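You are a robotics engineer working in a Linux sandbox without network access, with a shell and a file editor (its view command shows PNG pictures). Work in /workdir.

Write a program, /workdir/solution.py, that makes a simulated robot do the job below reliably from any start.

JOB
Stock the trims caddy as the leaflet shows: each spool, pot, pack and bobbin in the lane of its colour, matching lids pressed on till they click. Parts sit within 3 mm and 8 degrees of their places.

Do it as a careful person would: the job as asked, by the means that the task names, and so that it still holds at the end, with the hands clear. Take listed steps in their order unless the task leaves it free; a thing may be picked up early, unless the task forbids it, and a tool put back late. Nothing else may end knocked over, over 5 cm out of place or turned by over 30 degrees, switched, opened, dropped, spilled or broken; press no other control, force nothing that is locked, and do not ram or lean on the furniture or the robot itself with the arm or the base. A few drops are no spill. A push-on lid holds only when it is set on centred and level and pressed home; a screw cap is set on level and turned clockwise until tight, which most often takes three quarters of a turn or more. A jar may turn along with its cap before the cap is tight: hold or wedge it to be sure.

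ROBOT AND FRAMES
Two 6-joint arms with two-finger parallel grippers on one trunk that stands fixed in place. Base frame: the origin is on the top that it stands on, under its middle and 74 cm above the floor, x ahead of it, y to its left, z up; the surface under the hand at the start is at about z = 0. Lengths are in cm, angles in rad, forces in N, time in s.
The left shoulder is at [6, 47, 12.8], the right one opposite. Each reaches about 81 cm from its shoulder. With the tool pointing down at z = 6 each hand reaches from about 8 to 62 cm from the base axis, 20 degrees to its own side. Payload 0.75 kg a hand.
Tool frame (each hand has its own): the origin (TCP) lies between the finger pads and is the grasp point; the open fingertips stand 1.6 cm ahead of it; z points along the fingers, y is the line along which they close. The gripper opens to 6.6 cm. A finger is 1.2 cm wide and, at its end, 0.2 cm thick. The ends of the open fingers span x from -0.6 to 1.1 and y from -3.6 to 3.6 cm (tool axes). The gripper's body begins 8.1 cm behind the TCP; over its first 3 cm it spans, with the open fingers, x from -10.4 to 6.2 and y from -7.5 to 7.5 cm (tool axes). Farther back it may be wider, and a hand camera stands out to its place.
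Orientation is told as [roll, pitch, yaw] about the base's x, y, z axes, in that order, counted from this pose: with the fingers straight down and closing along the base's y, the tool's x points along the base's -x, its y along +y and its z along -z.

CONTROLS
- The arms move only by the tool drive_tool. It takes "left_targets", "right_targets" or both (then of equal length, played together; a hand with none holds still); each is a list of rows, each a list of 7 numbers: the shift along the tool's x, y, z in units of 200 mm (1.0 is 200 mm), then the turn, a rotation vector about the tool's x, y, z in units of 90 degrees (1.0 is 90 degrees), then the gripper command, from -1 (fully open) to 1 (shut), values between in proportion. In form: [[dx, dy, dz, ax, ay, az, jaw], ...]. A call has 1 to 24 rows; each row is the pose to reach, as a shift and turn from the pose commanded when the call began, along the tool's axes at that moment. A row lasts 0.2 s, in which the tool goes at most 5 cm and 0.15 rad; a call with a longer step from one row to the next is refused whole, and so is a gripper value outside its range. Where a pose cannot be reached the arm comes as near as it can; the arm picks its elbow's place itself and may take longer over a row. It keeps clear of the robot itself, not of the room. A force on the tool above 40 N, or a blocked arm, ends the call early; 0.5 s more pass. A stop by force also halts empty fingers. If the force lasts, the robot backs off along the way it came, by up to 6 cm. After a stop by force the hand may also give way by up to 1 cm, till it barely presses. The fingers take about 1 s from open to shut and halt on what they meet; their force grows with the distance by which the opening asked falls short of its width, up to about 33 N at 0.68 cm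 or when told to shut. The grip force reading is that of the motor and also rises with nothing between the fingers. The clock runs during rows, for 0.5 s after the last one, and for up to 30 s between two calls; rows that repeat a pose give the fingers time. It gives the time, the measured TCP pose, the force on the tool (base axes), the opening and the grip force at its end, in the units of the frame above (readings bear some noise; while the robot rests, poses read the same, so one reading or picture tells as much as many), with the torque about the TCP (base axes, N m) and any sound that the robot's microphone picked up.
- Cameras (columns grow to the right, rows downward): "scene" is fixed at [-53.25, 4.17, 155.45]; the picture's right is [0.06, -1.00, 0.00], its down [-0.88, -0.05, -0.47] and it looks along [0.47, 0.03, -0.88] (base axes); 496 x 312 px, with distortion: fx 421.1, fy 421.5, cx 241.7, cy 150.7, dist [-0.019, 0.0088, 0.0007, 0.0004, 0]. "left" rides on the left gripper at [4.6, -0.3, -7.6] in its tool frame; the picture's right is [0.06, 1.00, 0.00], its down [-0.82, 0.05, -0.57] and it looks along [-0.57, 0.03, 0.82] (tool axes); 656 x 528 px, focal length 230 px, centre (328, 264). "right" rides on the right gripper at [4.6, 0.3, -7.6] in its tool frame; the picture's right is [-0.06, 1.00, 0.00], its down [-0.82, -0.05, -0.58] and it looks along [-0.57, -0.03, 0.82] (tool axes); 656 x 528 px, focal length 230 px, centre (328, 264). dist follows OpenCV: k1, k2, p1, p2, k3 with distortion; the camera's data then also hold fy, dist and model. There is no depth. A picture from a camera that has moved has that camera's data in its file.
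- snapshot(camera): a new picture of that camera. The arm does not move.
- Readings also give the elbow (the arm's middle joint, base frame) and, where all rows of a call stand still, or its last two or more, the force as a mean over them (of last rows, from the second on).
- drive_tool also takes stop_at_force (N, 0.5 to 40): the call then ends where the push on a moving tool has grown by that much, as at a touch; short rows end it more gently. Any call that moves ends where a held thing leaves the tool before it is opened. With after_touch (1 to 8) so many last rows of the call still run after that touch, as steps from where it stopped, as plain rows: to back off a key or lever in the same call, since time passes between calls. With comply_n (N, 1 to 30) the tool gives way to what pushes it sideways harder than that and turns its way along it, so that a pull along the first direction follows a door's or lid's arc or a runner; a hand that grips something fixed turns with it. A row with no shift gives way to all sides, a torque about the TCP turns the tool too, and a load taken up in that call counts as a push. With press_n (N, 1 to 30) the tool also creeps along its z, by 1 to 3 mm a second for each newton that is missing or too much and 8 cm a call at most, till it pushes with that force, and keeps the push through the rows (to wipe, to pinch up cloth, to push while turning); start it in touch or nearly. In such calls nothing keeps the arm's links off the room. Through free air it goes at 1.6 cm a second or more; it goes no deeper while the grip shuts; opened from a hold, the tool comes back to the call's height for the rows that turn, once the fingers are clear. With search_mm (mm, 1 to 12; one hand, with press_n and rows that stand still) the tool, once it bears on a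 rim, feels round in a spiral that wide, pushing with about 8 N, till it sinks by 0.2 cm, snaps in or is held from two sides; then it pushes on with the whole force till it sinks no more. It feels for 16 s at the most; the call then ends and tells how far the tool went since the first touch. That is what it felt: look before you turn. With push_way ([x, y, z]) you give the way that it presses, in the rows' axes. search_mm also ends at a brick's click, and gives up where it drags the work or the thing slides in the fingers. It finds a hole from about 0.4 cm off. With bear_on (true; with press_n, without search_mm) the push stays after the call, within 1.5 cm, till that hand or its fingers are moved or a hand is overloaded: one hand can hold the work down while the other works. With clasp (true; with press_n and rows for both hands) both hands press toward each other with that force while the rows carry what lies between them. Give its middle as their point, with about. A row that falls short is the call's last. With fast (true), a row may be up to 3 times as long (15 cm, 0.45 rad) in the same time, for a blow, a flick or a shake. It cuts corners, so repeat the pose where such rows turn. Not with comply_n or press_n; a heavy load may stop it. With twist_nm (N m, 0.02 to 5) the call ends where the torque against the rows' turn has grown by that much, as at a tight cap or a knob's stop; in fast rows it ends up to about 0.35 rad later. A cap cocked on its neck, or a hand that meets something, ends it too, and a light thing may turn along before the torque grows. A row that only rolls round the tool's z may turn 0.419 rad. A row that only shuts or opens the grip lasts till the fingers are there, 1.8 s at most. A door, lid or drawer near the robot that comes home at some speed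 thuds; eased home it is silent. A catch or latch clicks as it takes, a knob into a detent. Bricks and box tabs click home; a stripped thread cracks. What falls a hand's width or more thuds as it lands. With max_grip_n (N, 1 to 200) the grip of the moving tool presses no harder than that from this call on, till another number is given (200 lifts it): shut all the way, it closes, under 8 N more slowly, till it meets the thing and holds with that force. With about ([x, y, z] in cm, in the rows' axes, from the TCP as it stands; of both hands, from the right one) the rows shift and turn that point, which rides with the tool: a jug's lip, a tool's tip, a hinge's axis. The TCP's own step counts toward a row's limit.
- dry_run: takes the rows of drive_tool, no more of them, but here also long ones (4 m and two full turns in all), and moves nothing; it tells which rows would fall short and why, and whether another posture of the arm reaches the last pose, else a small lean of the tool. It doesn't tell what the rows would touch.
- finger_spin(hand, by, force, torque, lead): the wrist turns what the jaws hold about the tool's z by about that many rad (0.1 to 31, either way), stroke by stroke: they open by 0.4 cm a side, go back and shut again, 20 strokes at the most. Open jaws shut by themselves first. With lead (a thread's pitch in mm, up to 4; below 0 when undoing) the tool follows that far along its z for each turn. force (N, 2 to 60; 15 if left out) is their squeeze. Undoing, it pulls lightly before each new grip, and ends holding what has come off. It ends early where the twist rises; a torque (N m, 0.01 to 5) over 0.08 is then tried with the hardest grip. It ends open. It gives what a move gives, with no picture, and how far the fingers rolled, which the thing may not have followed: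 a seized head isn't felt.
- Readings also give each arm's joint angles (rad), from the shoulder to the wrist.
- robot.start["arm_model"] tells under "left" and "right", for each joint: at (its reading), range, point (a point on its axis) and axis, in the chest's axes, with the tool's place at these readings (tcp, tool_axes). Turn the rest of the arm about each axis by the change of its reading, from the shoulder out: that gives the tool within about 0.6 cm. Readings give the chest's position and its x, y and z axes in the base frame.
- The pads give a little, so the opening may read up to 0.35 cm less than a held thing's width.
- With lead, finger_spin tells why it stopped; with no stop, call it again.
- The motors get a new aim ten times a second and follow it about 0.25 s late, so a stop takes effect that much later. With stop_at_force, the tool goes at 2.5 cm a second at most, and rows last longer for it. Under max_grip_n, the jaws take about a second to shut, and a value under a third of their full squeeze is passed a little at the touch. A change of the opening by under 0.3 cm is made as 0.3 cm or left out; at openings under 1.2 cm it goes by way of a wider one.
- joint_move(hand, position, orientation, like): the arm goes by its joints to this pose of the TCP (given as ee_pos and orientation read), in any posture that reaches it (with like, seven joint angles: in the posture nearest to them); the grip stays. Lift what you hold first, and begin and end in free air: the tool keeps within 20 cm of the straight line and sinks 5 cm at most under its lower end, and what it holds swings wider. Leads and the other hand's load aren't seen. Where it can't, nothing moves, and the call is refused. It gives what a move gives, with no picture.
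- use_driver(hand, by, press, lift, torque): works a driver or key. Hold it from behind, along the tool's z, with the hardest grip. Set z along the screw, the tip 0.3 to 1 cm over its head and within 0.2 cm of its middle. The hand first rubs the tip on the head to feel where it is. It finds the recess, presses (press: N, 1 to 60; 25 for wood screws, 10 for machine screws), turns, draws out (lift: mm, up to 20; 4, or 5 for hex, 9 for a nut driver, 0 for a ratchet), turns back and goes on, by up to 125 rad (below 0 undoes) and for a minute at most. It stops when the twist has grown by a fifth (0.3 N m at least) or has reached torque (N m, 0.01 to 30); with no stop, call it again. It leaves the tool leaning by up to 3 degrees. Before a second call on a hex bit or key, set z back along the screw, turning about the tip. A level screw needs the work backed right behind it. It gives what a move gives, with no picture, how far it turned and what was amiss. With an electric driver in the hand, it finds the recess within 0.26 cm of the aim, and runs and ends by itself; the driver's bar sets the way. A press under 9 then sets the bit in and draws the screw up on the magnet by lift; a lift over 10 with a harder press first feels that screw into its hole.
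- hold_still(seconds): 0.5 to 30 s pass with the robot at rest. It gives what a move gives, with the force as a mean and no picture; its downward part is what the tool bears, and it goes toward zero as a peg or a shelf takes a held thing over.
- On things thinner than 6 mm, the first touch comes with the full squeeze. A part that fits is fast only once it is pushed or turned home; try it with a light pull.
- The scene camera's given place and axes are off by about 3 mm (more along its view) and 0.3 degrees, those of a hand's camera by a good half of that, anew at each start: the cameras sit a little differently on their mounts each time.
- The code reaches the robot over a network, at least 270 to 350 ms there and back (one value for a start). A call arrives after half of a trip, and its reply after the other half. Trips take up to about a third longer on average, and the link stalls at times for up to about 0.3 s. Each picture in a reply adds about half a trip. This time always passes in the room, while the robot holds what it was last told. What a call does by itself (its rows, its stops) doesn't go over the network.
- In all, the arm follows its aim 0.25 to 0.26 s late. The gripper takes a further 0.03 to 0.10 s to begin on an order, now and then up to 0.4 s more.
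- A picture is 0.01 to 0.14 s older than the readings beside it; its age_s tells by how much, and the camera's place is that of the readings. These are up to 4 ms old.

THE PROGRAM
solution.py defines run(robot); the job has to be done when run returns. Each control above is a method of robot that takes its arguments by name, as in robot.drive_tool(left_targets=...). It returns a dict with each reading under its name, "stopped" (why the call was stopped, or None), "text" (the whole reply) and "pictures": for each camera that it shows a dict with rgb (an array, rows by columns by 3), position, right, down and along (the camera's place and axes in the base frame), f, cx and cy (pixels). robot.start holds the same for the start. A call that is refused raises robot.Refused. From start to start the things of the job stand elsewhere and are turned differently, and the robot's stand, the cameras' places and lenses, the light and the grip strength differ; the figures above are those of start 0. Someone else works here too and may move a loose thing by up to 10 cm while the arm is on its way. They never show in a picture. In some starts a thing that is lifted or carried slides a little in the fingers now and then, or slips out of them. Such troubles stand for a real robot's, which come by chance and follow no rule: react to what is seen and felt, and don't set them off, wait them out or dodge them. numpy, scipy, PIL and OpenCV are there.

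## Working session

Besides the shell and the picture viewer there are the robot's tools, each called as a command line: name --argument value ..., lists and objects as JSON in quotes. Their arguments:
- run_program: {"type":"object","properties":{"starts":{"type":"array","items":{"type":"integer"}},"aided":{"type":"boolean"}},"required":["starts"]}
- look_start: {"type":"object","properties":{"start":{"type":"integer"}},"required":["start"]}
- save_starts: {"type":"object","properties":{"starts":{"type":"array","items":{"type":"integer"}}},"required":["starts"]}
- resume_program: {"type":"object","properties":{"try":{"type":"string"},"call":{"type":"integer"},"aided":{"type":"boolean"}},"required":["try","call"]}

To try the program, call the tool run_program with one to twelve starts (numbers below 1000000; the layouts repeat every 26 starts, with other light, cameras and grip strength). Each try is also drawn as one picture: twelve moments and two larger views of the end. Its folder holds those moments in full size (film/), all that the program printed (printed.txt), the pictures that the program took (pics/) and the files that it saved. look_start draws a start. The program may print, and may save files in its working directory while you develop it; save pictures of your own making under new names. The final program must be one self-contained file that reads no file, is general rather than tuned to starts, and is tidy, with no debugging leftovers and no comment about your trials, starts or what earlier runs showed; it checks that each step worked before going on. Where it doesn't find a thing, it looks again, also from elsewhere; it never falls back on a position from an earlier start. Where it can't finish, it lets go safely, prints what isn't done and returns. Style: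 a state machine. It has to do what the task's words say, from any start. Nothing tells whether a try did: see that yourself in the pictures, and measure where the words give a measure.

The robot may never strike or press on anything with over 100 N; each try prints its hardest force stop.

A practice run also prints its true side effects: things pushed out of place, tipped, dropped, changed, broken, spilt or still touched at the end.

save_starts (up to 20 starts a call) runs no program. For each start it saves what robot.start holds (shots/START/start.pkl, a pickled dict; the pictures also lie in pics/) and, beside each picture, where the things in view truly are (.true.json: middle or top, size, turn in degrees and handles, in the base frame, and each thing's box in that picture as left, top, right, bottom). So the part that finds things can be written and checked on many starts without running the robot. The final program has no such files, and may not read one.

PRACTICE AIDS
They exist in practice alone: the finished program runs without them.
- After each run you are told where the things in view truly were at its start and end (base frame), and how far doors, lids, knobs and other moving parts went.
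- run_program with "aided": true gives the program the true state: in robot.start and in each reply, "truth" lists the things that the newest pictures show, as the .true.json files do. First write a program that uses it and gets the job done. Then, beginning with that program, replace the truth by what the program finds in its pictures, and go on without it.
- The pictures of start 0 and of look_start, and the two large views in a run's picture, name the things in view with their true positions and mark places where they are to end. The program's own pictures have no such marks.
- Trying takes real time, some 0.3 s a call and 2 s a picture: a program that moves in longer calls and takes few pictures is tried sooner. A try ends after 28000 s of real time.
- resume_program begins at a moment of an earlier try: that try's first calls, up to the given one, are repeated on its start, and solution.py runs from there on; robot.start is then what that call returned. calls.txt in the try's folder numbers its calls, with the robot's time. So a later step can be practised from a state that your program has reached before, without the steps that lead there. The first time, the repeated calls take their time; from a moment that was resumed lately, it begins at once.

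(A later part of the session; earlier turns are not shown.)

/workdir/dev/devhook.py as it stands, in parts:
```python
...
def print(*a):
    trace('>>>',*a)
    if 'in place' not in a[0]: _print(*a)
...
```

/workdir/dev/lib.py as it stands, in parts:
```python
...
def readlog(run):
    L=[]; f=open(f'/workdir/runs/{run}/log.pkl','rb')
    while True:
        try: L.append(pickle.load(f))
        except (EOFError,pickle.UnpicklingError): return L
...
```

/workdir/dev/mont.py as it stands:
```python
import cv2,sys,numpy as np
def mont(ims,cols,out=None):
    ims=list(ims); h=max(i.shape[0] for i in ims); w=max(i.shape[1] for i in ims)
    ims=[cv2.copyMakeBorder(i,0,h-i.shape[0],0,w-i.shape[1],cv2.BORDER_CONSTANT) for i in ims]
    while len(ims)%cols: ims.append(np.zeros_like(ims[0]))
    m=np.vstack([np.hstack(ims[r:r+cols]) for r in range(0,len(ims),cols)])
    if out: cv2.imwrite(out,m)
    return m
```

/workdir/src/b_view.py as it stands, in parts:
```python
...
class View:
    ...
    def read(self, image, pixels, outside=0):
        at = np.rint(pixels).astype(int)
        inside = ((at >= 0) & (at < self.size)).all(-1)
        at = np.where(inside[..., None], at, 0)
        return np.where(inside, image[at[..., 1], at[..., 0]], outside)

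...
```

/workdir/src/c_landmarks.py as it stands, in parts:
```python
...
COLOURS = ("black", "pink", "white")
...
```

run_program --starts '[54,58,60]' --aided true

```text
start 54: the program ran to its end; ended at 2231 s after 1066 calls; force stops 0; side effects: none; picture: runs/022_start54/film.png
truly, at the start (base frame, cm): trims caddy middle [27.4, 1.7, 2.9], turned -80.0 degrees; black trims spool middle [43.2, 32.5, 3.7], turned -158.0 degrees; black ring pot middle [47.7, -34.2, 2.5], turned -56.0 degrees; black hook tape pack middle [37.3, 35.8, 2.9], turned -72.0 degrees; black plastic bobbin middle [13.9, -27.6, 0.5], turned 54.0 degrees; pink trims spool middle [38.7, 19.7, 3.7], turned -78.0 degrees; pink ring pot middle [44.0, -20.8, 2.5], turned 90.0 degrees; pink hook tape pack middle [24.3, 26.6, 2.9], turned 67.0 degrees; pink plastic bobbin middle [27.3, -17.7, 1.3], turned -133.0 degrees; white trims spool middle [47.8, 22.7, 3.7], turned 36.0 degrees; white ring pot middle [29.7, -23.1, 2.5], turned 9.0 degrees; white hook tape pack middle [27.6, 37.8, 2.9], turned -121.0 degrees; white plastic bobbin middle [11.8, -33.8, 0.5], turned 49.0 degrees; black pot lid middle [35.5, -28.0, 1.3], turned 90.0 degrees; pink pot lid middle [32.0, -35.2, 1.3], turned -162.0 degrees; white pot lid middle [38.1, -17.5, 1.3], turned -79.0 degrees
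truly, at the end (base frame, cm): trims caddy middle [27.4, 1.7, 2.9], turned -80.0 degrees; black trims spool middle [33.4, 11.1, 4.7], turned 166.0 degrees; black ring pot middle [26.9, 9.9, 3.5], turned -28.0 degrees; black hook tape pack middle [21.5, 8.9, 3.9], turned -80.0 degrees; black plastic bobbin middle [17.7, 8.3, 2.3], turned -96.0 degrees; pink trims spool middle [34.7, 3.0, 4.7], turned -120.0 degrees; pink ring pot middle [28.3, 1.8, 3.5], turned 34.0 degrees; pink hook tape pack middle [22.9, 0.9, 3.9], turned -81.0 degrees; pink plastic bobbin middle [19.1, 0.3, 2.3], turned 161.0 degrees; white trims spool middle [36.3, -5.1, 4.7], turned -124.0 degrees; white ring pot middle [29.6, -6.2, 3.5], turned 16.0 degrees; white hook tape pack middle [24.3, -7.2, 3.9], turned 100.0 degrees; white plastic bobbin middle [20.5, -7.8, 2.3], turned 28.0 degrees; black pot lid middle [26.9, 9.9, 4.9], turned -94.0 degrees; pink pot lid middle [28.3, 1.8, 4.9], turned 44.0 degrees; white pot lid middle [29.6, -6.2, 4.9], turned -24.0 degrees
black bobbin: practice drop
pink bobbin: practice drop
white bobbin: practice drop
black pot: practice drop
pink pot: practice drop
white pot: practice drop
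black lid: practice drop
pink lid: practice drop
pink lid: it is not where it was
white lid: practice drop
white lid: it is not where it was
black pack: practice drop
black pack: it does not go in
pink pack: practice drop
white pack: practice drop
black spool: practice drop
pink spool: practice drop
white spool: practice drop
The caddy is stocked.

start 58: the program ran to its end; ended at 2176 s after 1034 calls; force stops 2, the hardest at 53 N; side effects: none; picture: runs/022_start58/film.png
truly, at the start (base frame, cm): trims caddy middle [24.4, 5.9, 2.9], turned 159.0 degrees; black trims spool middle [35.9, 35.8, 3.7], turned 172.0 degrees; black ring pot middle [29.9, -12.6, 2.5], turned 167.0 degrees; black hook tape pack middle [48.9, 37.8, 2.9], turned 17.0 degrees; black plastic bobbin middle [22.9, -26.8, 1.3], turned 4.0 degrees; pink trims spool middle [41.9, 36.9, 3.7], turned -80.0 degrees; pink ring pot middle [44.0, -15.8, 2.5], turned 90.0 degrees; pink hook tape pack middle [32.5, 44.8, 2.9], turned -43.0 degrees; pink plastic bobbin middle [24.0, -11.7, 1.2], turned -118.0 degrees; white trims spool middle [41.5, 26.9, 3.7], turned -42.0 degrees; white ring pot middle [44.0, -23.0, 2.5], turned 90.0 degrees; white hook tape pack middle [24.1, 37.2, 2.9], turned 138.0 degrees; white plastic bobbin middle [31.2, -35.4, 0.5], turned 162.0 degrees; black pot lid middle [21.3, -18.6, 1.1], turned -23.0 degrees; pink pot lid middle [31.9, -25.8, 1.3], turned -33.0 degrees; white pot lid middle [35.5, -15.8, 1.3], turned 90.0 degrees
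truly, at the end (base frame, cm): trims caddy middle [24.4, 5.9, 2.9], turned 159.0 degrees; black trims spool middle [29.4, -4.0, 4.7], turned -18.0 degrees; black ring pot middle [31.8, 2.2, 3.5], turned 175.0 degrees; black hook tape pack middle [33.7, 7.2, 3.9], turned 159.0 degrees; black plastic bobbin middle [35.1, 10.8, 2.3], turned -12.0 degrees; pink trims spool middle [21.7, -1.1, 4.7], turned 86.0 degrees; pink ring pot middle [24.0, 5.2, 3.5], turned 132.0 degrees; pink hook tape pack middle [26.0, 10.2, 3.9], turned 160.0 degrees; pink plastic bobbin middle [27.4, 13.7, 2.3], turned 177.0 degrees; white trims spool middle [14.1, 1.9, 4.7], turned 154.0 degrees; white ring pot middle [16.5, 8.1, 3.5], turned 130.0 degrees; white hook tape pack middle [18.3, 13.2, 3.9], turned 159.0 degrees; white plastic bobbin middle [19.7, 16.7, 2.3], turned -23.0 degrees; black pot lid middle [31.8, 2.2, 5.1], turned 9.0 degrees; pink pot lid middle [24.0, 5.2, 4.9], turned -29.0 degrees; white pot lid middle [16.5, 8.1, 4.9], turned 93.0 degrees
black bobbin: practice drop
pink bobbin: practice drop
white bobbin: practice drop
black pot: practice drop
pink pot: practice drop
white pot: practice drop
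black lid: practice drop
black lid: it is not pressed home
black lid: it is not pressed home
pink lid: practice drop
white lid: practice drop
black lid: it is not pressed home
black pack: practice drop
pink pack: practice drop
white pack: practice drop
black spool: practice drop
pink spool: practice drop
pink spool: stopped in row 4 (right hand): the held thing left the tool
white spool: practice drop
Not done: black lid

start 60: the program ran to its end; ended at 2008 s after 942 calls; force stops 0; side effects: none; picture: runs/022_start60/film.png
truly, at the start (base frame, cm): trims caddy middle [32.0, 9.5, 2.9], turned -90.0 degrees; black trims spool middle [54.3, 38.4, 1.7], turned 89.0 degrees; black ring pot middle [43.6, -24.0, 2.5], turned -168.0 degrees; black hook tape pack middle [26.7, 26.6, 2.1], turned -158.0 degrees; black plastic bobbin middle [25.1, -15.5, 1.3], turned 110.0 degrees; pink trims spool middle [33.7, 40.2, 3.7], turned -178.0 degrees; pink ring pot middle [44.0, -10.8, 2.5], turned 90.0 degrees; pink hook tape pack middle [26.3, 37.5, 2.9], turned 139.0 degrees; pink plastic bobbin middle [30.2, -17.2, 1.3], turned -61.0 degrees; white trims spool middle [37.7, 26.3, 2.9], turned 75.0 degrees; white ring pot middle [45.7, -16.3, 2.5], turned -88.0 degrees; white hook tape pack middle [26.7, 49.9, 2.9], turned 172.0 degrees; white plastic bobbin middle [16.3, -23.3, 0.5], turned -25.0 degrees; black pot lid middle [37.0, -18.9, 1.3], turned -166.0 degrees; pink pot lid middle [49.6, -27.0, 1.2], turned 174.0 degrees; white pot lid middle [35.5, -7.1, 1.3], turned -137.0 degrees
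truly, at the end (base frame, cm): trims caddy middle [32.1, 9.5, 2.9], turned -90.0 degrees; black trims spool middle [39.6, 17.7, 4.7], turned 28.0 degrees; black ring pot middle [32.8, 17.7, 3.5], turned -96.0 degrees; black hook tape pack middle [27.5, 17.6, 3.9], turned 90.0 degrees; pink trims spool middle [39.6, 9.4, 4.7], turned -6.0 degrees; pink hook tape pack middle [27.5, 9.5, 3.9], turned 90.0 degrees; white trims spool middle [39.6, 1.3, 4.7], turned -5.0 degrees; white ring pot middle [32.8, 1.3, 3.5], turned -63.0 degrees; white hook tape pack middle [27.4, 1.3, 3.9], turned 90.0 degrees; black pot lid middle [32.8, 17.7, 4.9], turned -160.0 degrees; pink pot lid middle [32.9, 9.5, 4.9], turned 164.0 degrees; white pot lid middle [29.7, -5.1, 1.2], turned 77.0 degrees; spool board middle [35.5, 39.5, 0.4], turned -90.0 degrees; pink sleep shorts middle [34.1, 66.0, 3.1], its own corners (two of the hem, then the upper outer ends) [[37.9, 70.9, 0.1], [26.9, 68.9, 0.1], [25.2, 71.0, 2.6], [38.2, 75.3, 0.4]], the middle of its top edge [25.6, 66.7, 4.6], 20% lying open; pot board middle [35.5, -18.0, 0.4], turned -90.0 degrees; core board middle [39.0, 54.5, -19.1], turned -90.0 degrees
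black bobbin: practice drop
pink bobbin: practice drop
white bobbin: practice drop
black pot: practice drop
pink pot: practice drop
white pot: practice drop
black lid: practice drop
pink lid: practice drop
white lid: practice drop
white lid: it lies the other way up
white lid: it lies the other way up
white lid: it lies the other way up
white lid: it lies the other way up
white lid: it lies the other way up
white lid: it lies the other way up
white lid: it lies the other way up
white lid: it lies the other way up
black pack: practice drop
pink pack: practice drop
white pack: practice drop
black spool: practice drop
pink spool: practice drop
white spool: practice drop
white spool: it is not where it was
Not done: white lid
```

```bash
cd /workdir; grep -n "DROP black lid" runs/022_start58/trace.txt; awk '/DROP black lid/{f=1} /approach pink lid/{f=0} f' runs/022_start58/trace.txt | grep -v Caddy | sed 's/  */ /g' | cut -c1-150 | head -60; awk '/press black lid/{n++} n==3' runs/022_start58/trace.txt | grep -v Caddy | sed 's/  */ /g' | cut -c1-150 | head -14
```

```text
360:   DROP black lid 0.2 1.9
 DROP black lid 0.2 1.9
>>> black lid: practice drop
[348 747s] recover 
[349 749s] choose true at [41.3, -0.7, 0.5]|0
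[349 749s] seek black lid true at [41.3, -0.7, 0.5]|0
 seated? black lid [351, 354, 357, 359] False true at [41.3, -0.7, 0.5]|0
 rummage 4 False true at [41.3, -0.7, 0.5]|0
 found black lid 0.76 [41.77 -0.25 0.46] 1 true at [41.3, -0.7, 0.5]|0
[359 771s] choose true at [41.3, -0.7, 0.5]|0
[359 771s] approach black lid true at [41.3, -0.7, 0.5]|0
 plan right cost 0.2 lean 10 grip [0.06 0. 1.43] 10 rest None
 track #361 0.85/150 [-0.3 0.1 0.7 0.3 -0. 0. ]
 track #363 0.82/285 [ 0. -0.2 0.2 0.1 -0. -0. ]
[363 789s] grasp 
 slide #365 z 1.98 [-0.5 -0. -1.6] [-3.9 -5.5 0.8] gap 5.51
 held #369 0.80/89 [-1.1 -0.1 -0.5 0.1 0.6 -0. ] true at [41.3, -0.8, 5.7]|0
[369 799s] carry 
 held #371 0.68/88 [-0.1 0. 0.1 0.1 0.2 -0. ] true seat [ 0. -0.1 7.2]|0
[371 802s] insert 
 held #373 0.61/87 [-0.2 0. 0.3 0.2 0.2 -0. ] true seat [-0. 0. 3.1]|1
 slide #374 z 8.51 [0.9 0.3 1. ] [0.1 0.3 1. ] gap 3.95
 slide #375 z 7.86 [ 0.8 0.2 -0.7] [ 0.2 -1.4 1.5] gap 3.95
 slide #376 z 7.21 [ 0.4 -0.3 -0.2] [ 0.3 -0.2 1.4] gap 3.95
 slide #377 z 6.41 [ 0.1 -0.7 0.5] [0.4 0.2 1.1] gap 3.95
 slide #378 z 6.09 [ 0.3 -0.5 2.6] [-1. -1.5 3.7] gap 3.95
 PUSH (7, 13, 19) [-1. -1.5 3.7]
 push #379 [ 0.4 0.9 -0.6] [ 0.1 0.9 14.9] False
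 push #380 [ 0.3 0.7 -0.7] [ 1.9 2.9 22.3] False
 push #381 [ 0.1 0.4 -0.6] [-1.5 -3. 25.1] False
 push #382 [-0. 1.1 -0.4] [-2.3 -4. 6.2] False
[382 821s] release true seat [ 0. -0.1 0.1]|0
 #383 drive_tool None snap
 seated? black lid [386] True true seat [ 0. -0.1 0.2]|0
>>> black lid: in place
[386 826s] choose true seat [ 0. -0.1 0.2]|0
[386 826s] press black lid true seat [ 0. -0.1 0.2]|0
 slide #392 z 7.77 [-2.2 2.2 -5.3] [ 2.4 -4.5 6. ] gap 0.0
 slide #393 z 7.17 [-0.3 -1. 6.6] [-0.9 1.5 1.6] gap 0.0
 PUSH (10, 17, 23, 28) [-0.9 1.5 1.6]
 push #394 [-0.2 0.8 -5.9] [-2.6 1.8 6.5] False
 push #395 [-0.2 0.9 -6.1] [-0.7 2.4 15.7] False
 push #396 [-0.2 0.9 -6.2] [ 0.2 0.3 22.6] False
 push #397 [-0.2 1. -6.3] [ 2.9 -5.1 29.7] False
 push #398 [ 0.1 0.5 -5. ] [-0.2 1.6 -0.9] False
 seated? black lid [401] True true seat [-0. 0. 0.2]|0
>>> black lid: it is not pressed home
[401 856s] recover 
[401 856s] choose true seat [-0. 0. 0.2]|0
[401 856s] press black lid true seat [-0. 0. 0.2]|0
 slide #406 z 7.77 [-0.1 1.3 -2.2] [-2. 5.5 -0.6] gap 0.0
 slide #407 z 7.17 [-0. 0.9 0.7] [-2.3 3.2 2.6] gap 0.0
 PUSH (14, 42) [-2.3 3.2 2.6]
 push #408 [-0. -0. -0.3] [-1.6 1.1 17.8] False
 #409 drive_tool stopped in row 3 (left hand): the force on the tool passed its limit at 42 N (the readings are from after the stop); the commanded po
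 push #409 [-0.2 -0.3 -0. ] [ 0.6 -2.9 3.1] False
 seated? black lid [413] True true seat [-0. 0. 0.2]|0
>>> black lid: it is not pressed home
[413 875s] recover 
[413 875s] choose true seat [-0. 0. 0.2]|0
[582 1239s] press black lid true seat [-0. 0. 0.2]|0
 slide #587 z 7.77 [0.2 0.2 1.6] [-0.6 2.3 1. ] gap 0.0
 slide #588 z 7.17 [ 0.7 -0.8 1.7] [ 0.9 -1.6 1.4] gap 0.0
 PUSH (14, 42) [ 0.9 -1.6 1.4]
 push #589 [-0. 0.8 -1.1] [ 2.7 -4. 20.5] False
 #590 drive_tool stopped in row 3 (left hand): the force on the tool passed its limit at 53 N (the readings are from after the stop); the commanded po
 push #590 [-0.1 0.7 -0.8] [ 2.1 -3. 5. ] False
 seated? black lid [594] True true seat [-0. 0. 0.2]|0
>>> black lid: it is not pressed home
[594 1259s] recover 
[594 1259s] choose true seat [-0. 0. 0.2]|0
[594 1259s] approach black pack true at [48.9, 37.8, 2.9]|0
 plan left cost 0.1 lean 0 grip [0.29 0. 2.3 ] 0 rest None
 track #596 0.87/93 [-1.1 0.3 1.4 -0.1 0. -0.2]
```

```bash
cd /workdir; awk '/DROP white lid/{f=1} f' runs/022_start60/trace.txt | grep -v Caddy | sed 's/  */ /g' | cut -c1-150 | head -42
```

```text
 DROP white lid 0.2 2.5
>>> white lid: practice drop
[494 1070s] recover 
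[495 1072s] choose true at [29.7, -5.1, 1.3]|165
[495 1072s] seek white lid true at [29.7, -5.1, 1.3]|165
 seated? white lid [497, 500, 503, 505] False true at [29.7, -5.1, 1.3]|165
 rummage 4 False true at [29.7, -5.1, 1.3]|165
 found white lid 0.77 [29.88 -5.26 1.37] 166 true at [29.7, -5.1, 1.3]|165
[505 1094s] choose true at [29.7, -5.1, 1.3]|165
[505 1094s] approach white lid true at [29.7, -5.1, 1.3]|165
 plan right cost 4.5 lean 19 grip [-0.9 0. -0.88] 150 rest (array([ 32., -22., 3.]), 90)
 track #507 0.70/175 [ 0.2 0. 0.6 0.3 -0.4 -0.2]
>>> white lid: it lies the other way up
[507 1113s] recover 
[507 1113s] choose true at [29.7, -5.1, 1.3]|165
[507 1113s] approach white lid true at [29.7, -5.1, 1.3]|165
 plan right cost 0.5 lean 15 grip [0.29 0. 1.4 ] 0 rest None
 track #509 0.61/143 [-0.1 0.4 1.3 1.2 0.1 -0.7]
>>> white lid: it lies the other way up
[509 1117s] recover 
[509 1117s] choose true at [29.7, -5.1, 1.3]|165
[509 1117s] approach white lid true at [29.7, -5.1, 1.3]|165
 plan right cost 4.5 lean 18 grip [-0.9 0. -0.88] 150 rest (array([ 32., -22., 3.]), 90)
 track #511 0.73/175 [ 0.1 0.2 0.6 0.2 -0.4 -0.4]
>>> white lid: it lies the other way up
[511 1123s] recover 
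[511 1123s] choose true at [29.7, -5.1, 1.3]|165
[511 1123s] approach white lid true at [29.7, -5.1, 1.3]|165
 plan right cost 0.5 lean 16 grip [0.29 0. 1.4 ] 0 rest None
 track #513 0.61/143 [-0.1 0.2 0.6 0.5 0.1 -0.2]
>>> white lid: it lies the other way up
[513 1127s] recover 
[513 1127s] choose true at [29.7, -5.1, 1.3]|165
[513 1127s] approach white lid true at [29.7, -5.1, 1.3]|165
 plan right cost 4.5 lean 17 grip [-0.9 0. -0.88] 150 rest (array([ 32., -22., 3.]), 90)
 track #515 0.72/174 [-0.5 0.1 1.1 -0.5 -0.1 -0.4]
>>> white lid: it lies the other way up
[515 1133s] recover 
[515 1133s] choose true at [29.7, -5.1, 1.3]|165
[515 1133s] approach white lid true at [29.7, -5.1, 1.3]|165
 plan right cost 0.5 lean 16 grip [0.29 0. 1.4 ] 0 rest None
 track #517 0.62/143 [ 0.4 -0.6 0.7 0.2 0.1 0. ]
```

```bash
cd /workdir; python - <<'E'
exec(open('/workdir/dev/lib.py').read())
for e in readlog('022_start58'):
    if 'r' in e and 376<=e.get('n',0)<=387:
        r=e['r']; T={t['name']:t for t in r.get('truth') or []}
        print(e['n'],e['kind'],r.get('heard'),r.get('right_finger_gap'),r.get('right_ee_pos'),r.get('right_wrist_force'),{k:v for k,v in T.get('black pot lid',{}).items() if k in('centre','tilt')},T.get('black ring pot',{}).get('centre'))
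print(T['black pot lid'])
E
grep -h -B3 -A3 "None snap\|None click" runs/02[02]*/trace.txt | grep -c release; grep -h "drive_tool None\|snapshot None\|joint_move None" runs/0[12]*/trace.txt | awk '{$1="";print}' | sort | uniq -c
```

```text
376 drive_tool None 3.95 [32.48, 1.78, 6.77] [0.3, -0.2, 1.4] {'centre': [31.8, 2.2, 5.9], 'tilt': 1} [31.8, 2.2, 3.5]
377 drive_tool None 3.95 [32.45, 1.74, 6.04] [0.4, 0.2, 1.1] {'centre': [31.8, 2.1, 5.2], 'tilt': 1} [31.8, 2.2, 3.5]
378 drive_tool None 3.95 [32.47, 1.76, 5.93] [-1.0, -1.5, 3.7] {'centre': [31.8, 2.2, 5.1], 'tilt': 1} [31.8, 2.2, 3.4]
379 drive_tool None 3.95 [32.51, 1.85, 5.87] [0.1, 0.9, 14.9] {'centre': [31.8, 2.3, 5.0], 'tilt': 0} [31.8, 2.2, 3.4]
380 drive_tool None 3.95 [32.5, 1.83, 5.86] [1.9, 2.9, 22.3] {'centre': [31.8, 2.3, 5.0], 'tilt': 0} [31.8, 2.2, 3.4]
381 drive_tool None 3.95 [32.48, 1.8, 5.87] [-1.5, -3.0, 25.1] {'centre': [31.8, 2.2, 5.0], 'tilt': 0} [31.8, 2.2, 3.4]
382 drive_tool None 3.95 [32.47, 1.87, 5.89] [-2.3, -4.0, 6.2] {'centre': [31.8, 2.3, 5.0], 'tilt': 0} [31.8, 2.2, 3.4]
383 drive_tool snap 5.46 [32.47, 1.82, 5.53] [-1.4, -2.4, 0.4] {'centre': [31.8, 2.3, 5.1], 'tilt': 0} [31.8, 2.2, 3.5]
384 drive_tool None 5.46 [32.26, 1.56, 7.61] [2.3, 3.8, -0.8] {'centre': [31.8, 2.3, 5.1], 'tilt': 0} [31.8, 2.2, 3.5]
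385 drive_tool None 5.46 [32.02, 1.16, 10.47] [0.1, 0.9, -2.3] {'centre': [31.8, 2.3, 5.1], 'tilt': 0} [31.8, 2.2, 3.5]
386 snapshot None None None None {'centre': [31.8, 2.3, 5.1], 'tilt': 0} [31.8, 2.2, 3.5]
387 drive_tool None 6.55 [32.66, -42.8, 21.25] [3.9, 1.3, 1.8] {'centre': [31.8, 2.3, 5.1], 'tilt': 0} [31.8, 2.2, 3.5]
{'name': 'black pot lid', 'centre': [31.8, 2.3, 5.1], 'size': [4.1, 4.1, 1.0], 'yaw': 9.0, 'tilt': 0, 'foot_top_z': [4.5, 5.6]}
32
     86  drive_tool None snap
```

```bash
cd /workdir; cat > dev/t_snap.py <<'E'
exec(open('/workdir/dev/lib.py').read())
import collections; C=collections.Counter()
for run in sys.argv[1:]:
    state=None; L=readlog(run); calls=[e for e in L if 'r' in e and 'n' in e]; st={}
    for e in L:
        if e.get('tag')=='state': state=(e['state'],e['part'],e['arm'])
        if 'r' in e and 'n' in e: st[e['n']]=state
    def z(e,col):
        T={t['name']:t for t in e['r'].get('truth') or []}; a,b=T.get(col+' pot lid'),T.get(col+' ring pot'); return (a['centre'][2],b and b['centre'][2]) if a else None
    for i,e in enumerate(calls):
        if e['r'].get('heard'):
            s,p,a=st[e['n']]; col=COLOURS[p%3]; after=next((z(x,col) for x in calls[i:] if x['kind']=='snapshot'),None)
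            key=(e['r']['heard'],s,z(calls[i-1],col),z(e,col),after); C[key]+=1
            if s not in('insert','press') or (after and after[0]>4.95): print(run,e['n'],key,[x['r'].get(a+'_wrist_force',[0]*3)[2] for x in calls[i-4:i+2]])
for k,v in C.most_common(): print(v,k)
E
python dev/t_snap.py $(cd runs; ls -d 017* 019* 020* 021* 022*)
```

```text
017_start26 316 ('snap', 'press', (5.0, 3.4), (5.0, 3.5), (5.0, 3.5)) [1.7, 1.9, 6.4, 18.7, 28.4, 0]
017_start26 345 ('snap', 'press', (5.0, 3.5), (5.0, 3.5), (5.0, 3.5)) [0.7, 3.6, 18.4, 28.2, 4.4, 0]
017_start26 374 ('snap', 'press', (5.4, 3.9), (5.4, 4.2), (5.4, 4.2)) [5.0, 19.2, 26.5, 29.4, 30.6, 0]
017_start27 367 ('snap', 'press', (5.1, 3.5), (5.0, 3.5), (5.0, 3.5)) [-0.2, 1.6, 4.8, 4.0, 19.0, 0]
017_start35 328 ('snap', 'press', (5.0, 3.4), (5.0, 3.5), (5.0, 3.5)) [5.3, 16.8, 29.2, 31.1, -1.9, 0]
017_start41 242 ('snap', 'press', (5.0, 3.4), (5.0, 3.5), (5.0, 3.6)) [1.9, 1.0, -0.7, 15.0, 27.4, 0]
022_start58 383 ('snap', 'release', (5.0, 3.4), (5.1, 3.5), (5.1, 3.5)) [14.9, 22.3, 25.1, 6.2, 0.4, -0.8]
41 ('snap', 'insert', (5.0, 3.4), (4.9, 3.4), (4.9, 3.5))
13 ('snap', 'press', (5.0, 3.4), (4.9, 3.4), (4.9, 3.4))
8 ('snap', 'press', (5.0, 3.4), (4.9, 3.4), (4.9, 3.5))
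3 ('snap', 'press', (5.1, 3.5), (4.9, 3.4), (4.9, 3.4))
3 ('snap', 'insert', (5.0, 3.4), (4.9, 3.5), (4.9, 3.5))
2 ('snap', 'press', (5.0, 3.4), (5.0, 3.5), (5.0, 3.5))
2 ('snap', 'insert', (5.2, 3.5), (4.9, 3.4), (4.9, 3.5))
1 ('snap', 'press', (5.0, 3.5), (5.0, 3.5), (5.0, 3.5))
1 ('snap', 'press', (5.4, 3.9), (5.4, 4.2), (5.4, 4.2))
1 ('snap', 'press', (5.1, 3.5), (5.0, 3.5), (5.0, 3.5))
1 ('snap', 'press', (5.2, 3.7), (4.9, 3.4), (4.9, 3.4))
1 ('snap', 'press', (5.0, 3.4), (5.0, 3.5), (5.0, 3.6))
1 ('snap', 'insert', (5.1, 3.4), (4.9, 3.4), (4.9, 3.5))
1 ('snap', 'insert', (5.2, 3.4), (4.9, 3.4), (4.9, 3.5))
1 ('snap', 'press', (5.1, 3.5), (4.9, 3.4), (4.9, 3.5))
1 ('snap', 'release', (5.0, 3.4), (5.1, 3.5), (5.1, 3.5))
```

```bash
cd /workdir && ls && ls src bak dev && cp -r src bak/src_v6 && wc -l src/*.py
```

```text
bak
dev
pics
runs
shots
solution.py
src
start0
v
bak:
src_v1
src_v2
src_v3
src_v4
src_v5

dev:
base0.py
build.py
c.pkl
c1.py
cadmove.py
cal0.pkl
cal1.pkl
cal15.pkl
cal17.pkl
cal22.pkl
cal24.pkl
cal3.pkl
cal4.pkl
cal6.pkl
cal9.pkl
devhook.py
ed.py
fing.py
fitcaddy.py
held.pkl
kin0.py
kinerr.pkl
kinerr.py
kinfit.py
lib.py
mk_held.py
mk_seat.py
mont.py
parts0.pkl
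parts1.pkl
parts15.pkl
parts17.pkl
parts22.pkl
parts24.pkl
parts3.pkl
parts4.pkl
parts6.pkl
parts9.pkl
pecks.py
plot.py
seat
show.py
sumrun.py
t_astray.py
t_bias.py
t_bundle.py
t_cal.py
t_cases.py
t_dims.py
t_f.py
t_fd.py
t_find.py
t_find2.py
t_fing.py
t_fric.py
t_held.py
t_held2.py
t_label.py
t_one.py
t_path.py
t_pin.py
t_plain.py
t_plan.py
t_rum.py
t_seat.py
t_seat2.py
t_show.py
t_snap.py
t_stairs.py
tr.py
tr.sh
x0.py
x1.py
x2.py
x3.py
x4.py
x5.py
x6.py
x7.py

src:
a_geometry.py
b_view.py
c_landmarks.py
d_shapes.py
e_arm.py
f_scene.py
g_finding.py
h_planning.py
i_survey.py
j_job.py
   168 src/a_geometry.py
   249 src/b_view.py
   193 src/c_landmarks.py
   139 src/d_shapes.py
   168 src/e_arm.py
   145 src/f_scene.py
   371 src/g_finding.py
   280 src/h_planning.py
   104 src/i_survey.py
   365 src/j_job.py
  2182 total
```

```bash
cd /workdir && cat src/j_job.py
```

```text
# ---------------------------------------------------------------- the job

MOST_SETBACKS, MOST_SEARCHES, MOST_PRESSES = 9, 4, 3
GRIP_FORCES = {"bobbin": 200, "pot": 200, "lid": 200, "pack": 16, "spool": 200}


class Job:
    """The state machine. Each state is a method that returns the next one, or None at the end."""

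    def __init__(self, robot):
        self.robot, self.scene = robot, Scene(robot)
        self.arm = self.scene.arms[0]
        self.part = self.move = self.hold = self.place = None
        self.surveys = self.inspections = self.setbacks_running = self.patience = 0

    def run(self):
        state = self.wake
        while state:
            try:
                state, self.setbacks_running = state(), 0
            except (Setback, self.robot.Refused) as setback:
                print(f"{self.part.name if self.part else 'survey'}: {setback}")
                self.setbacks_running += 1
                if self.part:
                    self.part.setbacks += 1
                state = self.recover if self.setbacks_running < 4 else self.finish if state != self.finish else None
        left = [part.name for part in self.scene.parts if not part.done]
        print("Not done: " + ", ".join(left) if left else "The caddy is stocked.")

    # ------------------------------------------------------------ states

    def wake(self):
        """Bring both arms to their parking places and set their cameras' white balance."""
        for arm in self.scene.arms:
            travel(self.scene, arm, view_pose(arm, *PARKED))
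            arm.table_colour = table_colour([arm.picture()["rgb"], self.robot.start["pictures"][arm.side]["rgb"]])
        return self.survey

    def survey(self):
        self.surveys += 1
        if self.surveys > 3:
            return self.finish
        survey(self.scene, [(0, 0, 0), (-5, 0, 2), (3, 0, 3)][self.surveys - 1])
        return self.choose

    def choose(self):
        """Take the next part in the leaflet's order, once every part that went missing has been looked for."""
        for self.part in self.scene.parts:
            if self.part.pose is None and self.part.searches < 2:
                return self.seek
        waiting = [part for part in self.scene.parts if not part.done and part.setbacks < MOST_SETBACKS
                   and part.presses < MOST_PRESSES and (part.pose is not None or part.searches < MOST_SEARCHES)
                   and (part.kind != "lid" or self.scene.part("pot", part.colour).seated)]
        if not waiting:
            self.part = None
            return self.inspect
        self.part = min(waiting, key=lambda part: (KINDS.index(part.kind), part.setbacks // 3))
        return self.seek if self.part.pose is None else self.press if self.part.seated else self.approach

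    def seek(self):
        """Look for a part round the place where it was last seen, or else all over the table."""
        scene, part = self.scene, self.part
        part.searches += 1
        if part.last_seen is not None and part.searches % 2:
            views = self.look_round(part.last_seen, 4, 19 + part.searches)
            xs, ys = part.last_seen[:2, None] + (-15, 15)
        else:
            views, offset = [], shift(*(part.searches - 2) * np.array([-1, 0, 1.0]))
            for self.arm in (self.arm, scene.other(self.arm)):
                views += tour(scene, self.arm, [offset @ view_pose(self.arm, *place) for place in (OVERVIEW, *SWEEP)])
            xs, ys = TABLE_XS, 0.88 * scene.sides()
        self.review(views)
        if part.pose is None and part.last_seen is not None and np.linalg.norm(part.last_seen - scene.caddy.pose[:3, 3]) < 20:
            rummage(scene, part, self.by_caddy(views))
        find(scene, views, xs, ys)
        return self.choose

    def approach(self):
        """Bring a hand over the part and see that it is still there."""
        scene, part = self.scene, self.part
        self.move = plan_move(scene, part)
        if self.move is None:
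            part.lose()
            raise Setback("there is no way to take it to its place")
        self.arm = arm = self.move.arm
        park(scene, scene.other(arm))
        arm.opening = OPEN
        travel(scene, arm, self.move.tool(part.pose) @ shift(z=-STANDOFF))
        views = [scene.look(arm)]
        if self.caddy_has_moved(views[0]):
            return self.find_caddy
        self.follow_part(views)
        arm.opening = self.move.grip.openings()[0]
        arm.slide(self.move.tool(part.pose) @ shift(z=-3.8))
        self.follow_part(views + [scene.look(arm)])
        return self.grasp

    def grasp(self):
        arm, part, grip = self.arm, self.part, self.move.grip
        target = self.move.tool(part.pose)
        part.failed_grasps.append(target)
        arm.slide(target @ shift(z=-1.3), 0.8)
        arm.slide(target, 0.5)
        arm.settle(target)
        miss = step_between(target, arm.pose)
        part.lose()
        if np.linalg.norm(miss[:3]) > 0.5:
            raise Setback("the fingers met something on the way")
        arm.grip(0, GRIP_FORCES[part.kind])
        if not -0.55 < arm.gap - grip.widths[0] < 0.15:
            arm.grip(grip.openings()[0])
            raise Setback("the fingers did not close on it")
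        self.hold = invert(grip.poses[0] @ nudge(miss * (1, 0, 1, 0, 1, 0)))
        self.patience = min(part.setbacks + 3, MOST_SETBACKS)
        arm.slide(shift(z=2.5) @ arm.pose, 0.8)
        arm.withdraw(shift(z=3) @ arm.pose)
        part.failed_grasps.pop()
        self.look_at_load()
        return self.carry

    def carry(self):
        """Bring the part over its seat, or over a rest on the table if it has to be taken anew."""
        scene, arm, part = self.scene, self.arm, self.part
        grip = Grips(invert(self.hold)[None], self.move.grip.widths, np.zeros(1))
        seating = self.move.rest is None
        costs, turned = reach_for(scene, arm, part, scene.caddy.pose @ part.seat if seating else self.move.rest, grip, seating)
        if costs[0] > self.move.cost + 12 or part.setbacks >= self.patience:
            seating, turned = False, [any_rest(scene, arm, part, grip)]
        travel(scene, arm, shift(z=STANDOFF if seating else 4) @ turned[0] @ grip.poses[0], carry(self.hold, part.shape.skin))
        view = self.look_at_load()
        if self.caddy_has_moved(view):
            return self.find_caddy
        self.place = invert(scene.caddy.pose) @ turned[0] if seating else turned[0]
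        return self.insert if seating else self.set_down

    def set_down(self):
        arm, target = self.arm, self.place @ invert(self.hold)
        arm.slide(shift(z=1) @ target, 0.8)
        arm.slide(shift(z=-0.15) @ target, 0.3)
        self.part.pose, self.part.failed_grasps = shift(*(arm.pose @ self.hold - self.place)[:2, 3]) @ self.place, []
        self.part.transfers += 1
        self.part.setbacks += self.part.transfers > 3
        self.let_go()
        return self.choose

    def insert(self):
        """Lower the part on to its pin or into its pocket, aiming by pictures that show both."""
        scene, arm, part = self.scene, self.arm, self.part
        mouth, seat = part.depth, scene.caddy.pose @ self.place
        entered = mouth - (0.15 if part.kind == "lid" else 0.3)

        def height():
            return (arm.pose @ self.hold - seat)[2, 3]

        def lower(to, speed=0.3):
            arm.slide(shift(z=to) @ seat @ invert(self.hold), speed)

        def sight():
            view = self.look_at_load()
            fit = scene.caddy.sight(view, self.mask(view), scene.caddy.pose, 0.2)
            if fit.support > 0.35:
                scene.move_caddy(fit.pose)
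                seat[:] = fit.pose @ self.place
            return fit.support > 0.35

        for peck in range(4):
            lower(mouth + 2.3, 0.8)
            if not sight():
                return self.find_caddy
            arm.clicked = False
            for step in (1.6, 0.95, 0.3, -0.5):
                lower(mouth + step)
            if height() > entered and arm.force[2] < 7:
                lower(mouth - 0.9)
            if height() > entered and peck > (part.kind == "lid"):
                arm.feel()
            for again in (False, True) if height() < entered else ():
                lower(-0.1, 0.4)
                if part.kind == "lid":
                    arm.push((7, 13, 19))
                    return self.release
                if again:
                    arm.push((5,))
                sight()
                if height() < 0.3:
                    return self.release
                if height() > 0.9 or arm.force[2] > 9:
                    break
            arm.withdraw(shift(z=mouth + 3) @ seat @ invert(self.hold), 0.8)
        raise Setback("it does not go in")

    def release(self):
        """Let go of the part and see that it sits where it should."""
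        part = self.part
        part.pose, part.clicked, part.presses = self.arm.pose @ self.hold, self.arm.clicked, 0
        self.let_go()
        if not self.confirm(part, self.by_caddy([self.scene.look(self.arm)])):
            raise Setback("it does not show in its place")
        print(f"{part.name}: in place")
        return self.choose

    def press(self):
        """Press a lid that has not clicked yet with the shut fingertips."""
        scene, lid = self.scene, self.part
        self.move = plan_press(scene, lid)
        self.arm = arm = self.move.arm
        park(scene, scene.other(arm))
        arm.opening = OPEN
        travel(scene, arm, shift(z=4) @ self.move.tool(lid.pose))
        if self.caddy_has_moved(scene.look(arm)):
            return self.find_caddy
        arm.grip(0)
        arm.clicked = False
        for height, speed in ((1.5, 0.8), (0.5, 0.3), (-0.1, 0.3)):
            arm.slide(shift(z=height) @ self.move.tool(lid.pose), speed)
        arm.push((14, 42) if lid.presses else (10, 17, 23, 28))
        lid.presses += 1
        arm.slide(shift(z=4) @ self.move.tool(lid.pose), 0.8)
        arm.grip(OPEN)
        lid.clicked = arm.clicked
        if not self.confirm(lid, self.by_caddy([scene.look(arm)])) or not lid.clicked:
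            raise Setback("it is not pressed home")
        return self.choose

    def find_caddy(self):
        """Find the caddy again, from higher up."""
        scene, arm = self.scene, self.arm
        load = carry(self.hold, self.part.shape.skin) if arm.holding else None
        middle = scene.caddy.pose[:3, 3]
        for dx, dy in ((0, 6), (-7, 12), (7, 12)):
            try:
                travel(scene, arm, shift(*middle[:2]) @ view_pose(arm, 4 + dx, dy, 20, -0.3, 0.2), load)
            except Setback:
                continue
            view = scene.look(arm)
            found = search_caddy(view, self.mask(view, seated=False))
            if found:
                scene.move_caddy(found[1].pose)
                return self.carry if arm.holding else self.choose
        raise Setback("the caddy is not to be seen")

    def inspect(self):
        """Look over the whole caddy once more, and go back to whatever is not in its place."""
        self.inspections += 1
        seated = [part for part in self.scene.parts if part.seated]
        if self.inspections > 3 or not seated:
            return self.finish
        views = self.look_round(self.scene.caddy.pose[:3, 3], 4, 22)
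        self.review(views)
        views = self.by_caddy(views)
        for part in seated:
            covered = part.kind == "pot" and self.scene.part("lid", part.colour).seated
            if not covered and not self.confirm(part, views):
                print(f"{part.name}: no longer in its place")
        return self.finish if all(part.seated for part in seated) else self.choose

    def recover(self):
        """Get clear after a setback, and go on with the part if it is still in the hand."""
        arm, part = self.arm, self.part
        if self.scene.leaflet.pose is None:
            return self.survey
        if arm.holding:
            arm.withdraw(shift(z=max(0.0, 10 - (arm.pose @ self.hold)[2, 3])) @ arm.pose, 0.8)
            return self.carry if part.setbacks < MOST_SETBACKS + 3 else self.finish
        if arm.opening == 0:
            part.last_seen = arm.pose[:3, 3] * (1, 1, 0) + 2 * UP
            arm.grip(self.move.grip.openings()[0])
        if arm.pose[2, 3] < 9:
            arm.withdraw(arm.pose @ shift(z=-3.5), 0.8)
        return self.choose

    def finish(self):
        """Lower whatever is still held, let go and take both hands away."""
        arm = self.arm
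        if arm.holding:
            gap = self.scene.gap_under(self.part.shape, arm.pose @ self.hold)
            arm.slide(shift(z=-gap) @ arm.pose, 0.5, touching=True, stop_at_force=15)
            self.let_go()
        for arm in (arm, self.scene.other(arm)):
            park(self.scene, arm)

    # ------------------------------------------------------------ steps that several states share

    def mask(self, view, seated=True):
        """Where a view is free of the fingers, their load and the parts."""
        load = [Body(self.part.shape, view.tool @ self.hold)] if self.arm.holding else []
        return view.mask(load + [part for part in self.scene.known() if seated or not part.seated])

    def caddy_has_moved(self, view):
        fit = self.scene.caddy.sight(view, self.mask(view), self.scene.caddy.pose, 0.35)
        if fit.count > 150 and fit.support > 0.45:
            self.scene.move_caddy(fit.pose)
        return fit.count > 150 and fit.support < 0.3

    def follow_part(self, views):
        fit = track(self.scene, self.part, views)
        if fit.support < FAIR[self.part.kind] or distance(fit.pose, self.part.pose) > 1.5:
            self.part.lose()
            raise Setback("it is not where it was")
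        self.part.pose = levelled(self.scene, self.part, fit.pose)
        masks = [view.mask(self.scene.before(view, fit.pose, self.part)) for view in views]
        if self.part.kind in ("lid", "pot") and plain_face_is_over(self.part.kind, views, masks, fit.pose):
            self.part.pose = self.part.pose @ frame(OVER)
            raise Setback("it lies the other way up")

    def look_at_load(self):
        view = self.scene.look(self.arm)
        fit = fit_held(self.part, view, self.hold)
        if not self.arm.holding:
            raise Setback("it has slipped out")
        if fit.support > 0.3:
            self.hold = invert(view.tool) @ fit.pose
        return view

    def let_go(self):
        arm = self.arm
        arm.grip(self.move.grip.openings()[0])
        arm.withdraw(arm.pose @ shift(z=-2.5), 0.6)
        arm.withdraw(arm.pose @ shift(z=-3))

    def look_round(self, point, count, away):
        """Views of a point from several sides, by the arm that is nearer to it."""
        self.arm = min(self.scene.arms, key=lambda arm: np.linalg.norm(point - arm.shoulder) - 8 * (arm is self.arm))
        park(self.scene, self.scene.other(self.arm))
        return tour(self.scene, self.arm, vantages(self.scene, self.arm, point, count, away))

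    def by_caddy(self, views):
        """The views that show the caddy, each moved so that it shows just where it is believed to be."""
        caddy = self.scene.caddy
        fits = [(view, caddy.sight(view, self.mask(view), caddy.pose, 0.25))
                for view in views if distance(view.pose, caddy.pose) < 36]
        return [view.moved(caddy.pose @ invert(fit.pose)) for view, fit in fits if fit.support > 0.3 and fit.count > 60]

    def check_seat(self, part, views):
        if is_seated(self.scene, part, views):
            part.seated, part.pose = True, self.scene.caddy.pose @ part.seat
            return True
        return False

    def confirm(self, part, views):
        """See that a part is on its seat, from more sides if need be. If it is not, it counts as lost."""
        if not (self.check_seat(part, views)
                or self.check_seat(part, self.by_caddy(self.look_round(part.pose[:3, 3], 4, 19)))):
            part.lose()
        return part.seated

    def review(self, views):
        """Bring the scene up to date with new views: the caddy, missing parts on their seats and moved parts."""
        scene = self.scene
        for view in views:
            found = self.caddy_has_moved(view) and search_caddy(view, self.mask(view, seated=False))
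            if found:
                scene.move_caddy(found[1].pose)
        placed = self.by_caddy(views)
        for part in scene.parts:
            if part.pose is None:
                self.check_seat(part, placed)
            elif not part.seated and has_gone(scene, part, views):
                part.lose()


def run(robot):
    Job(robot).run()
```

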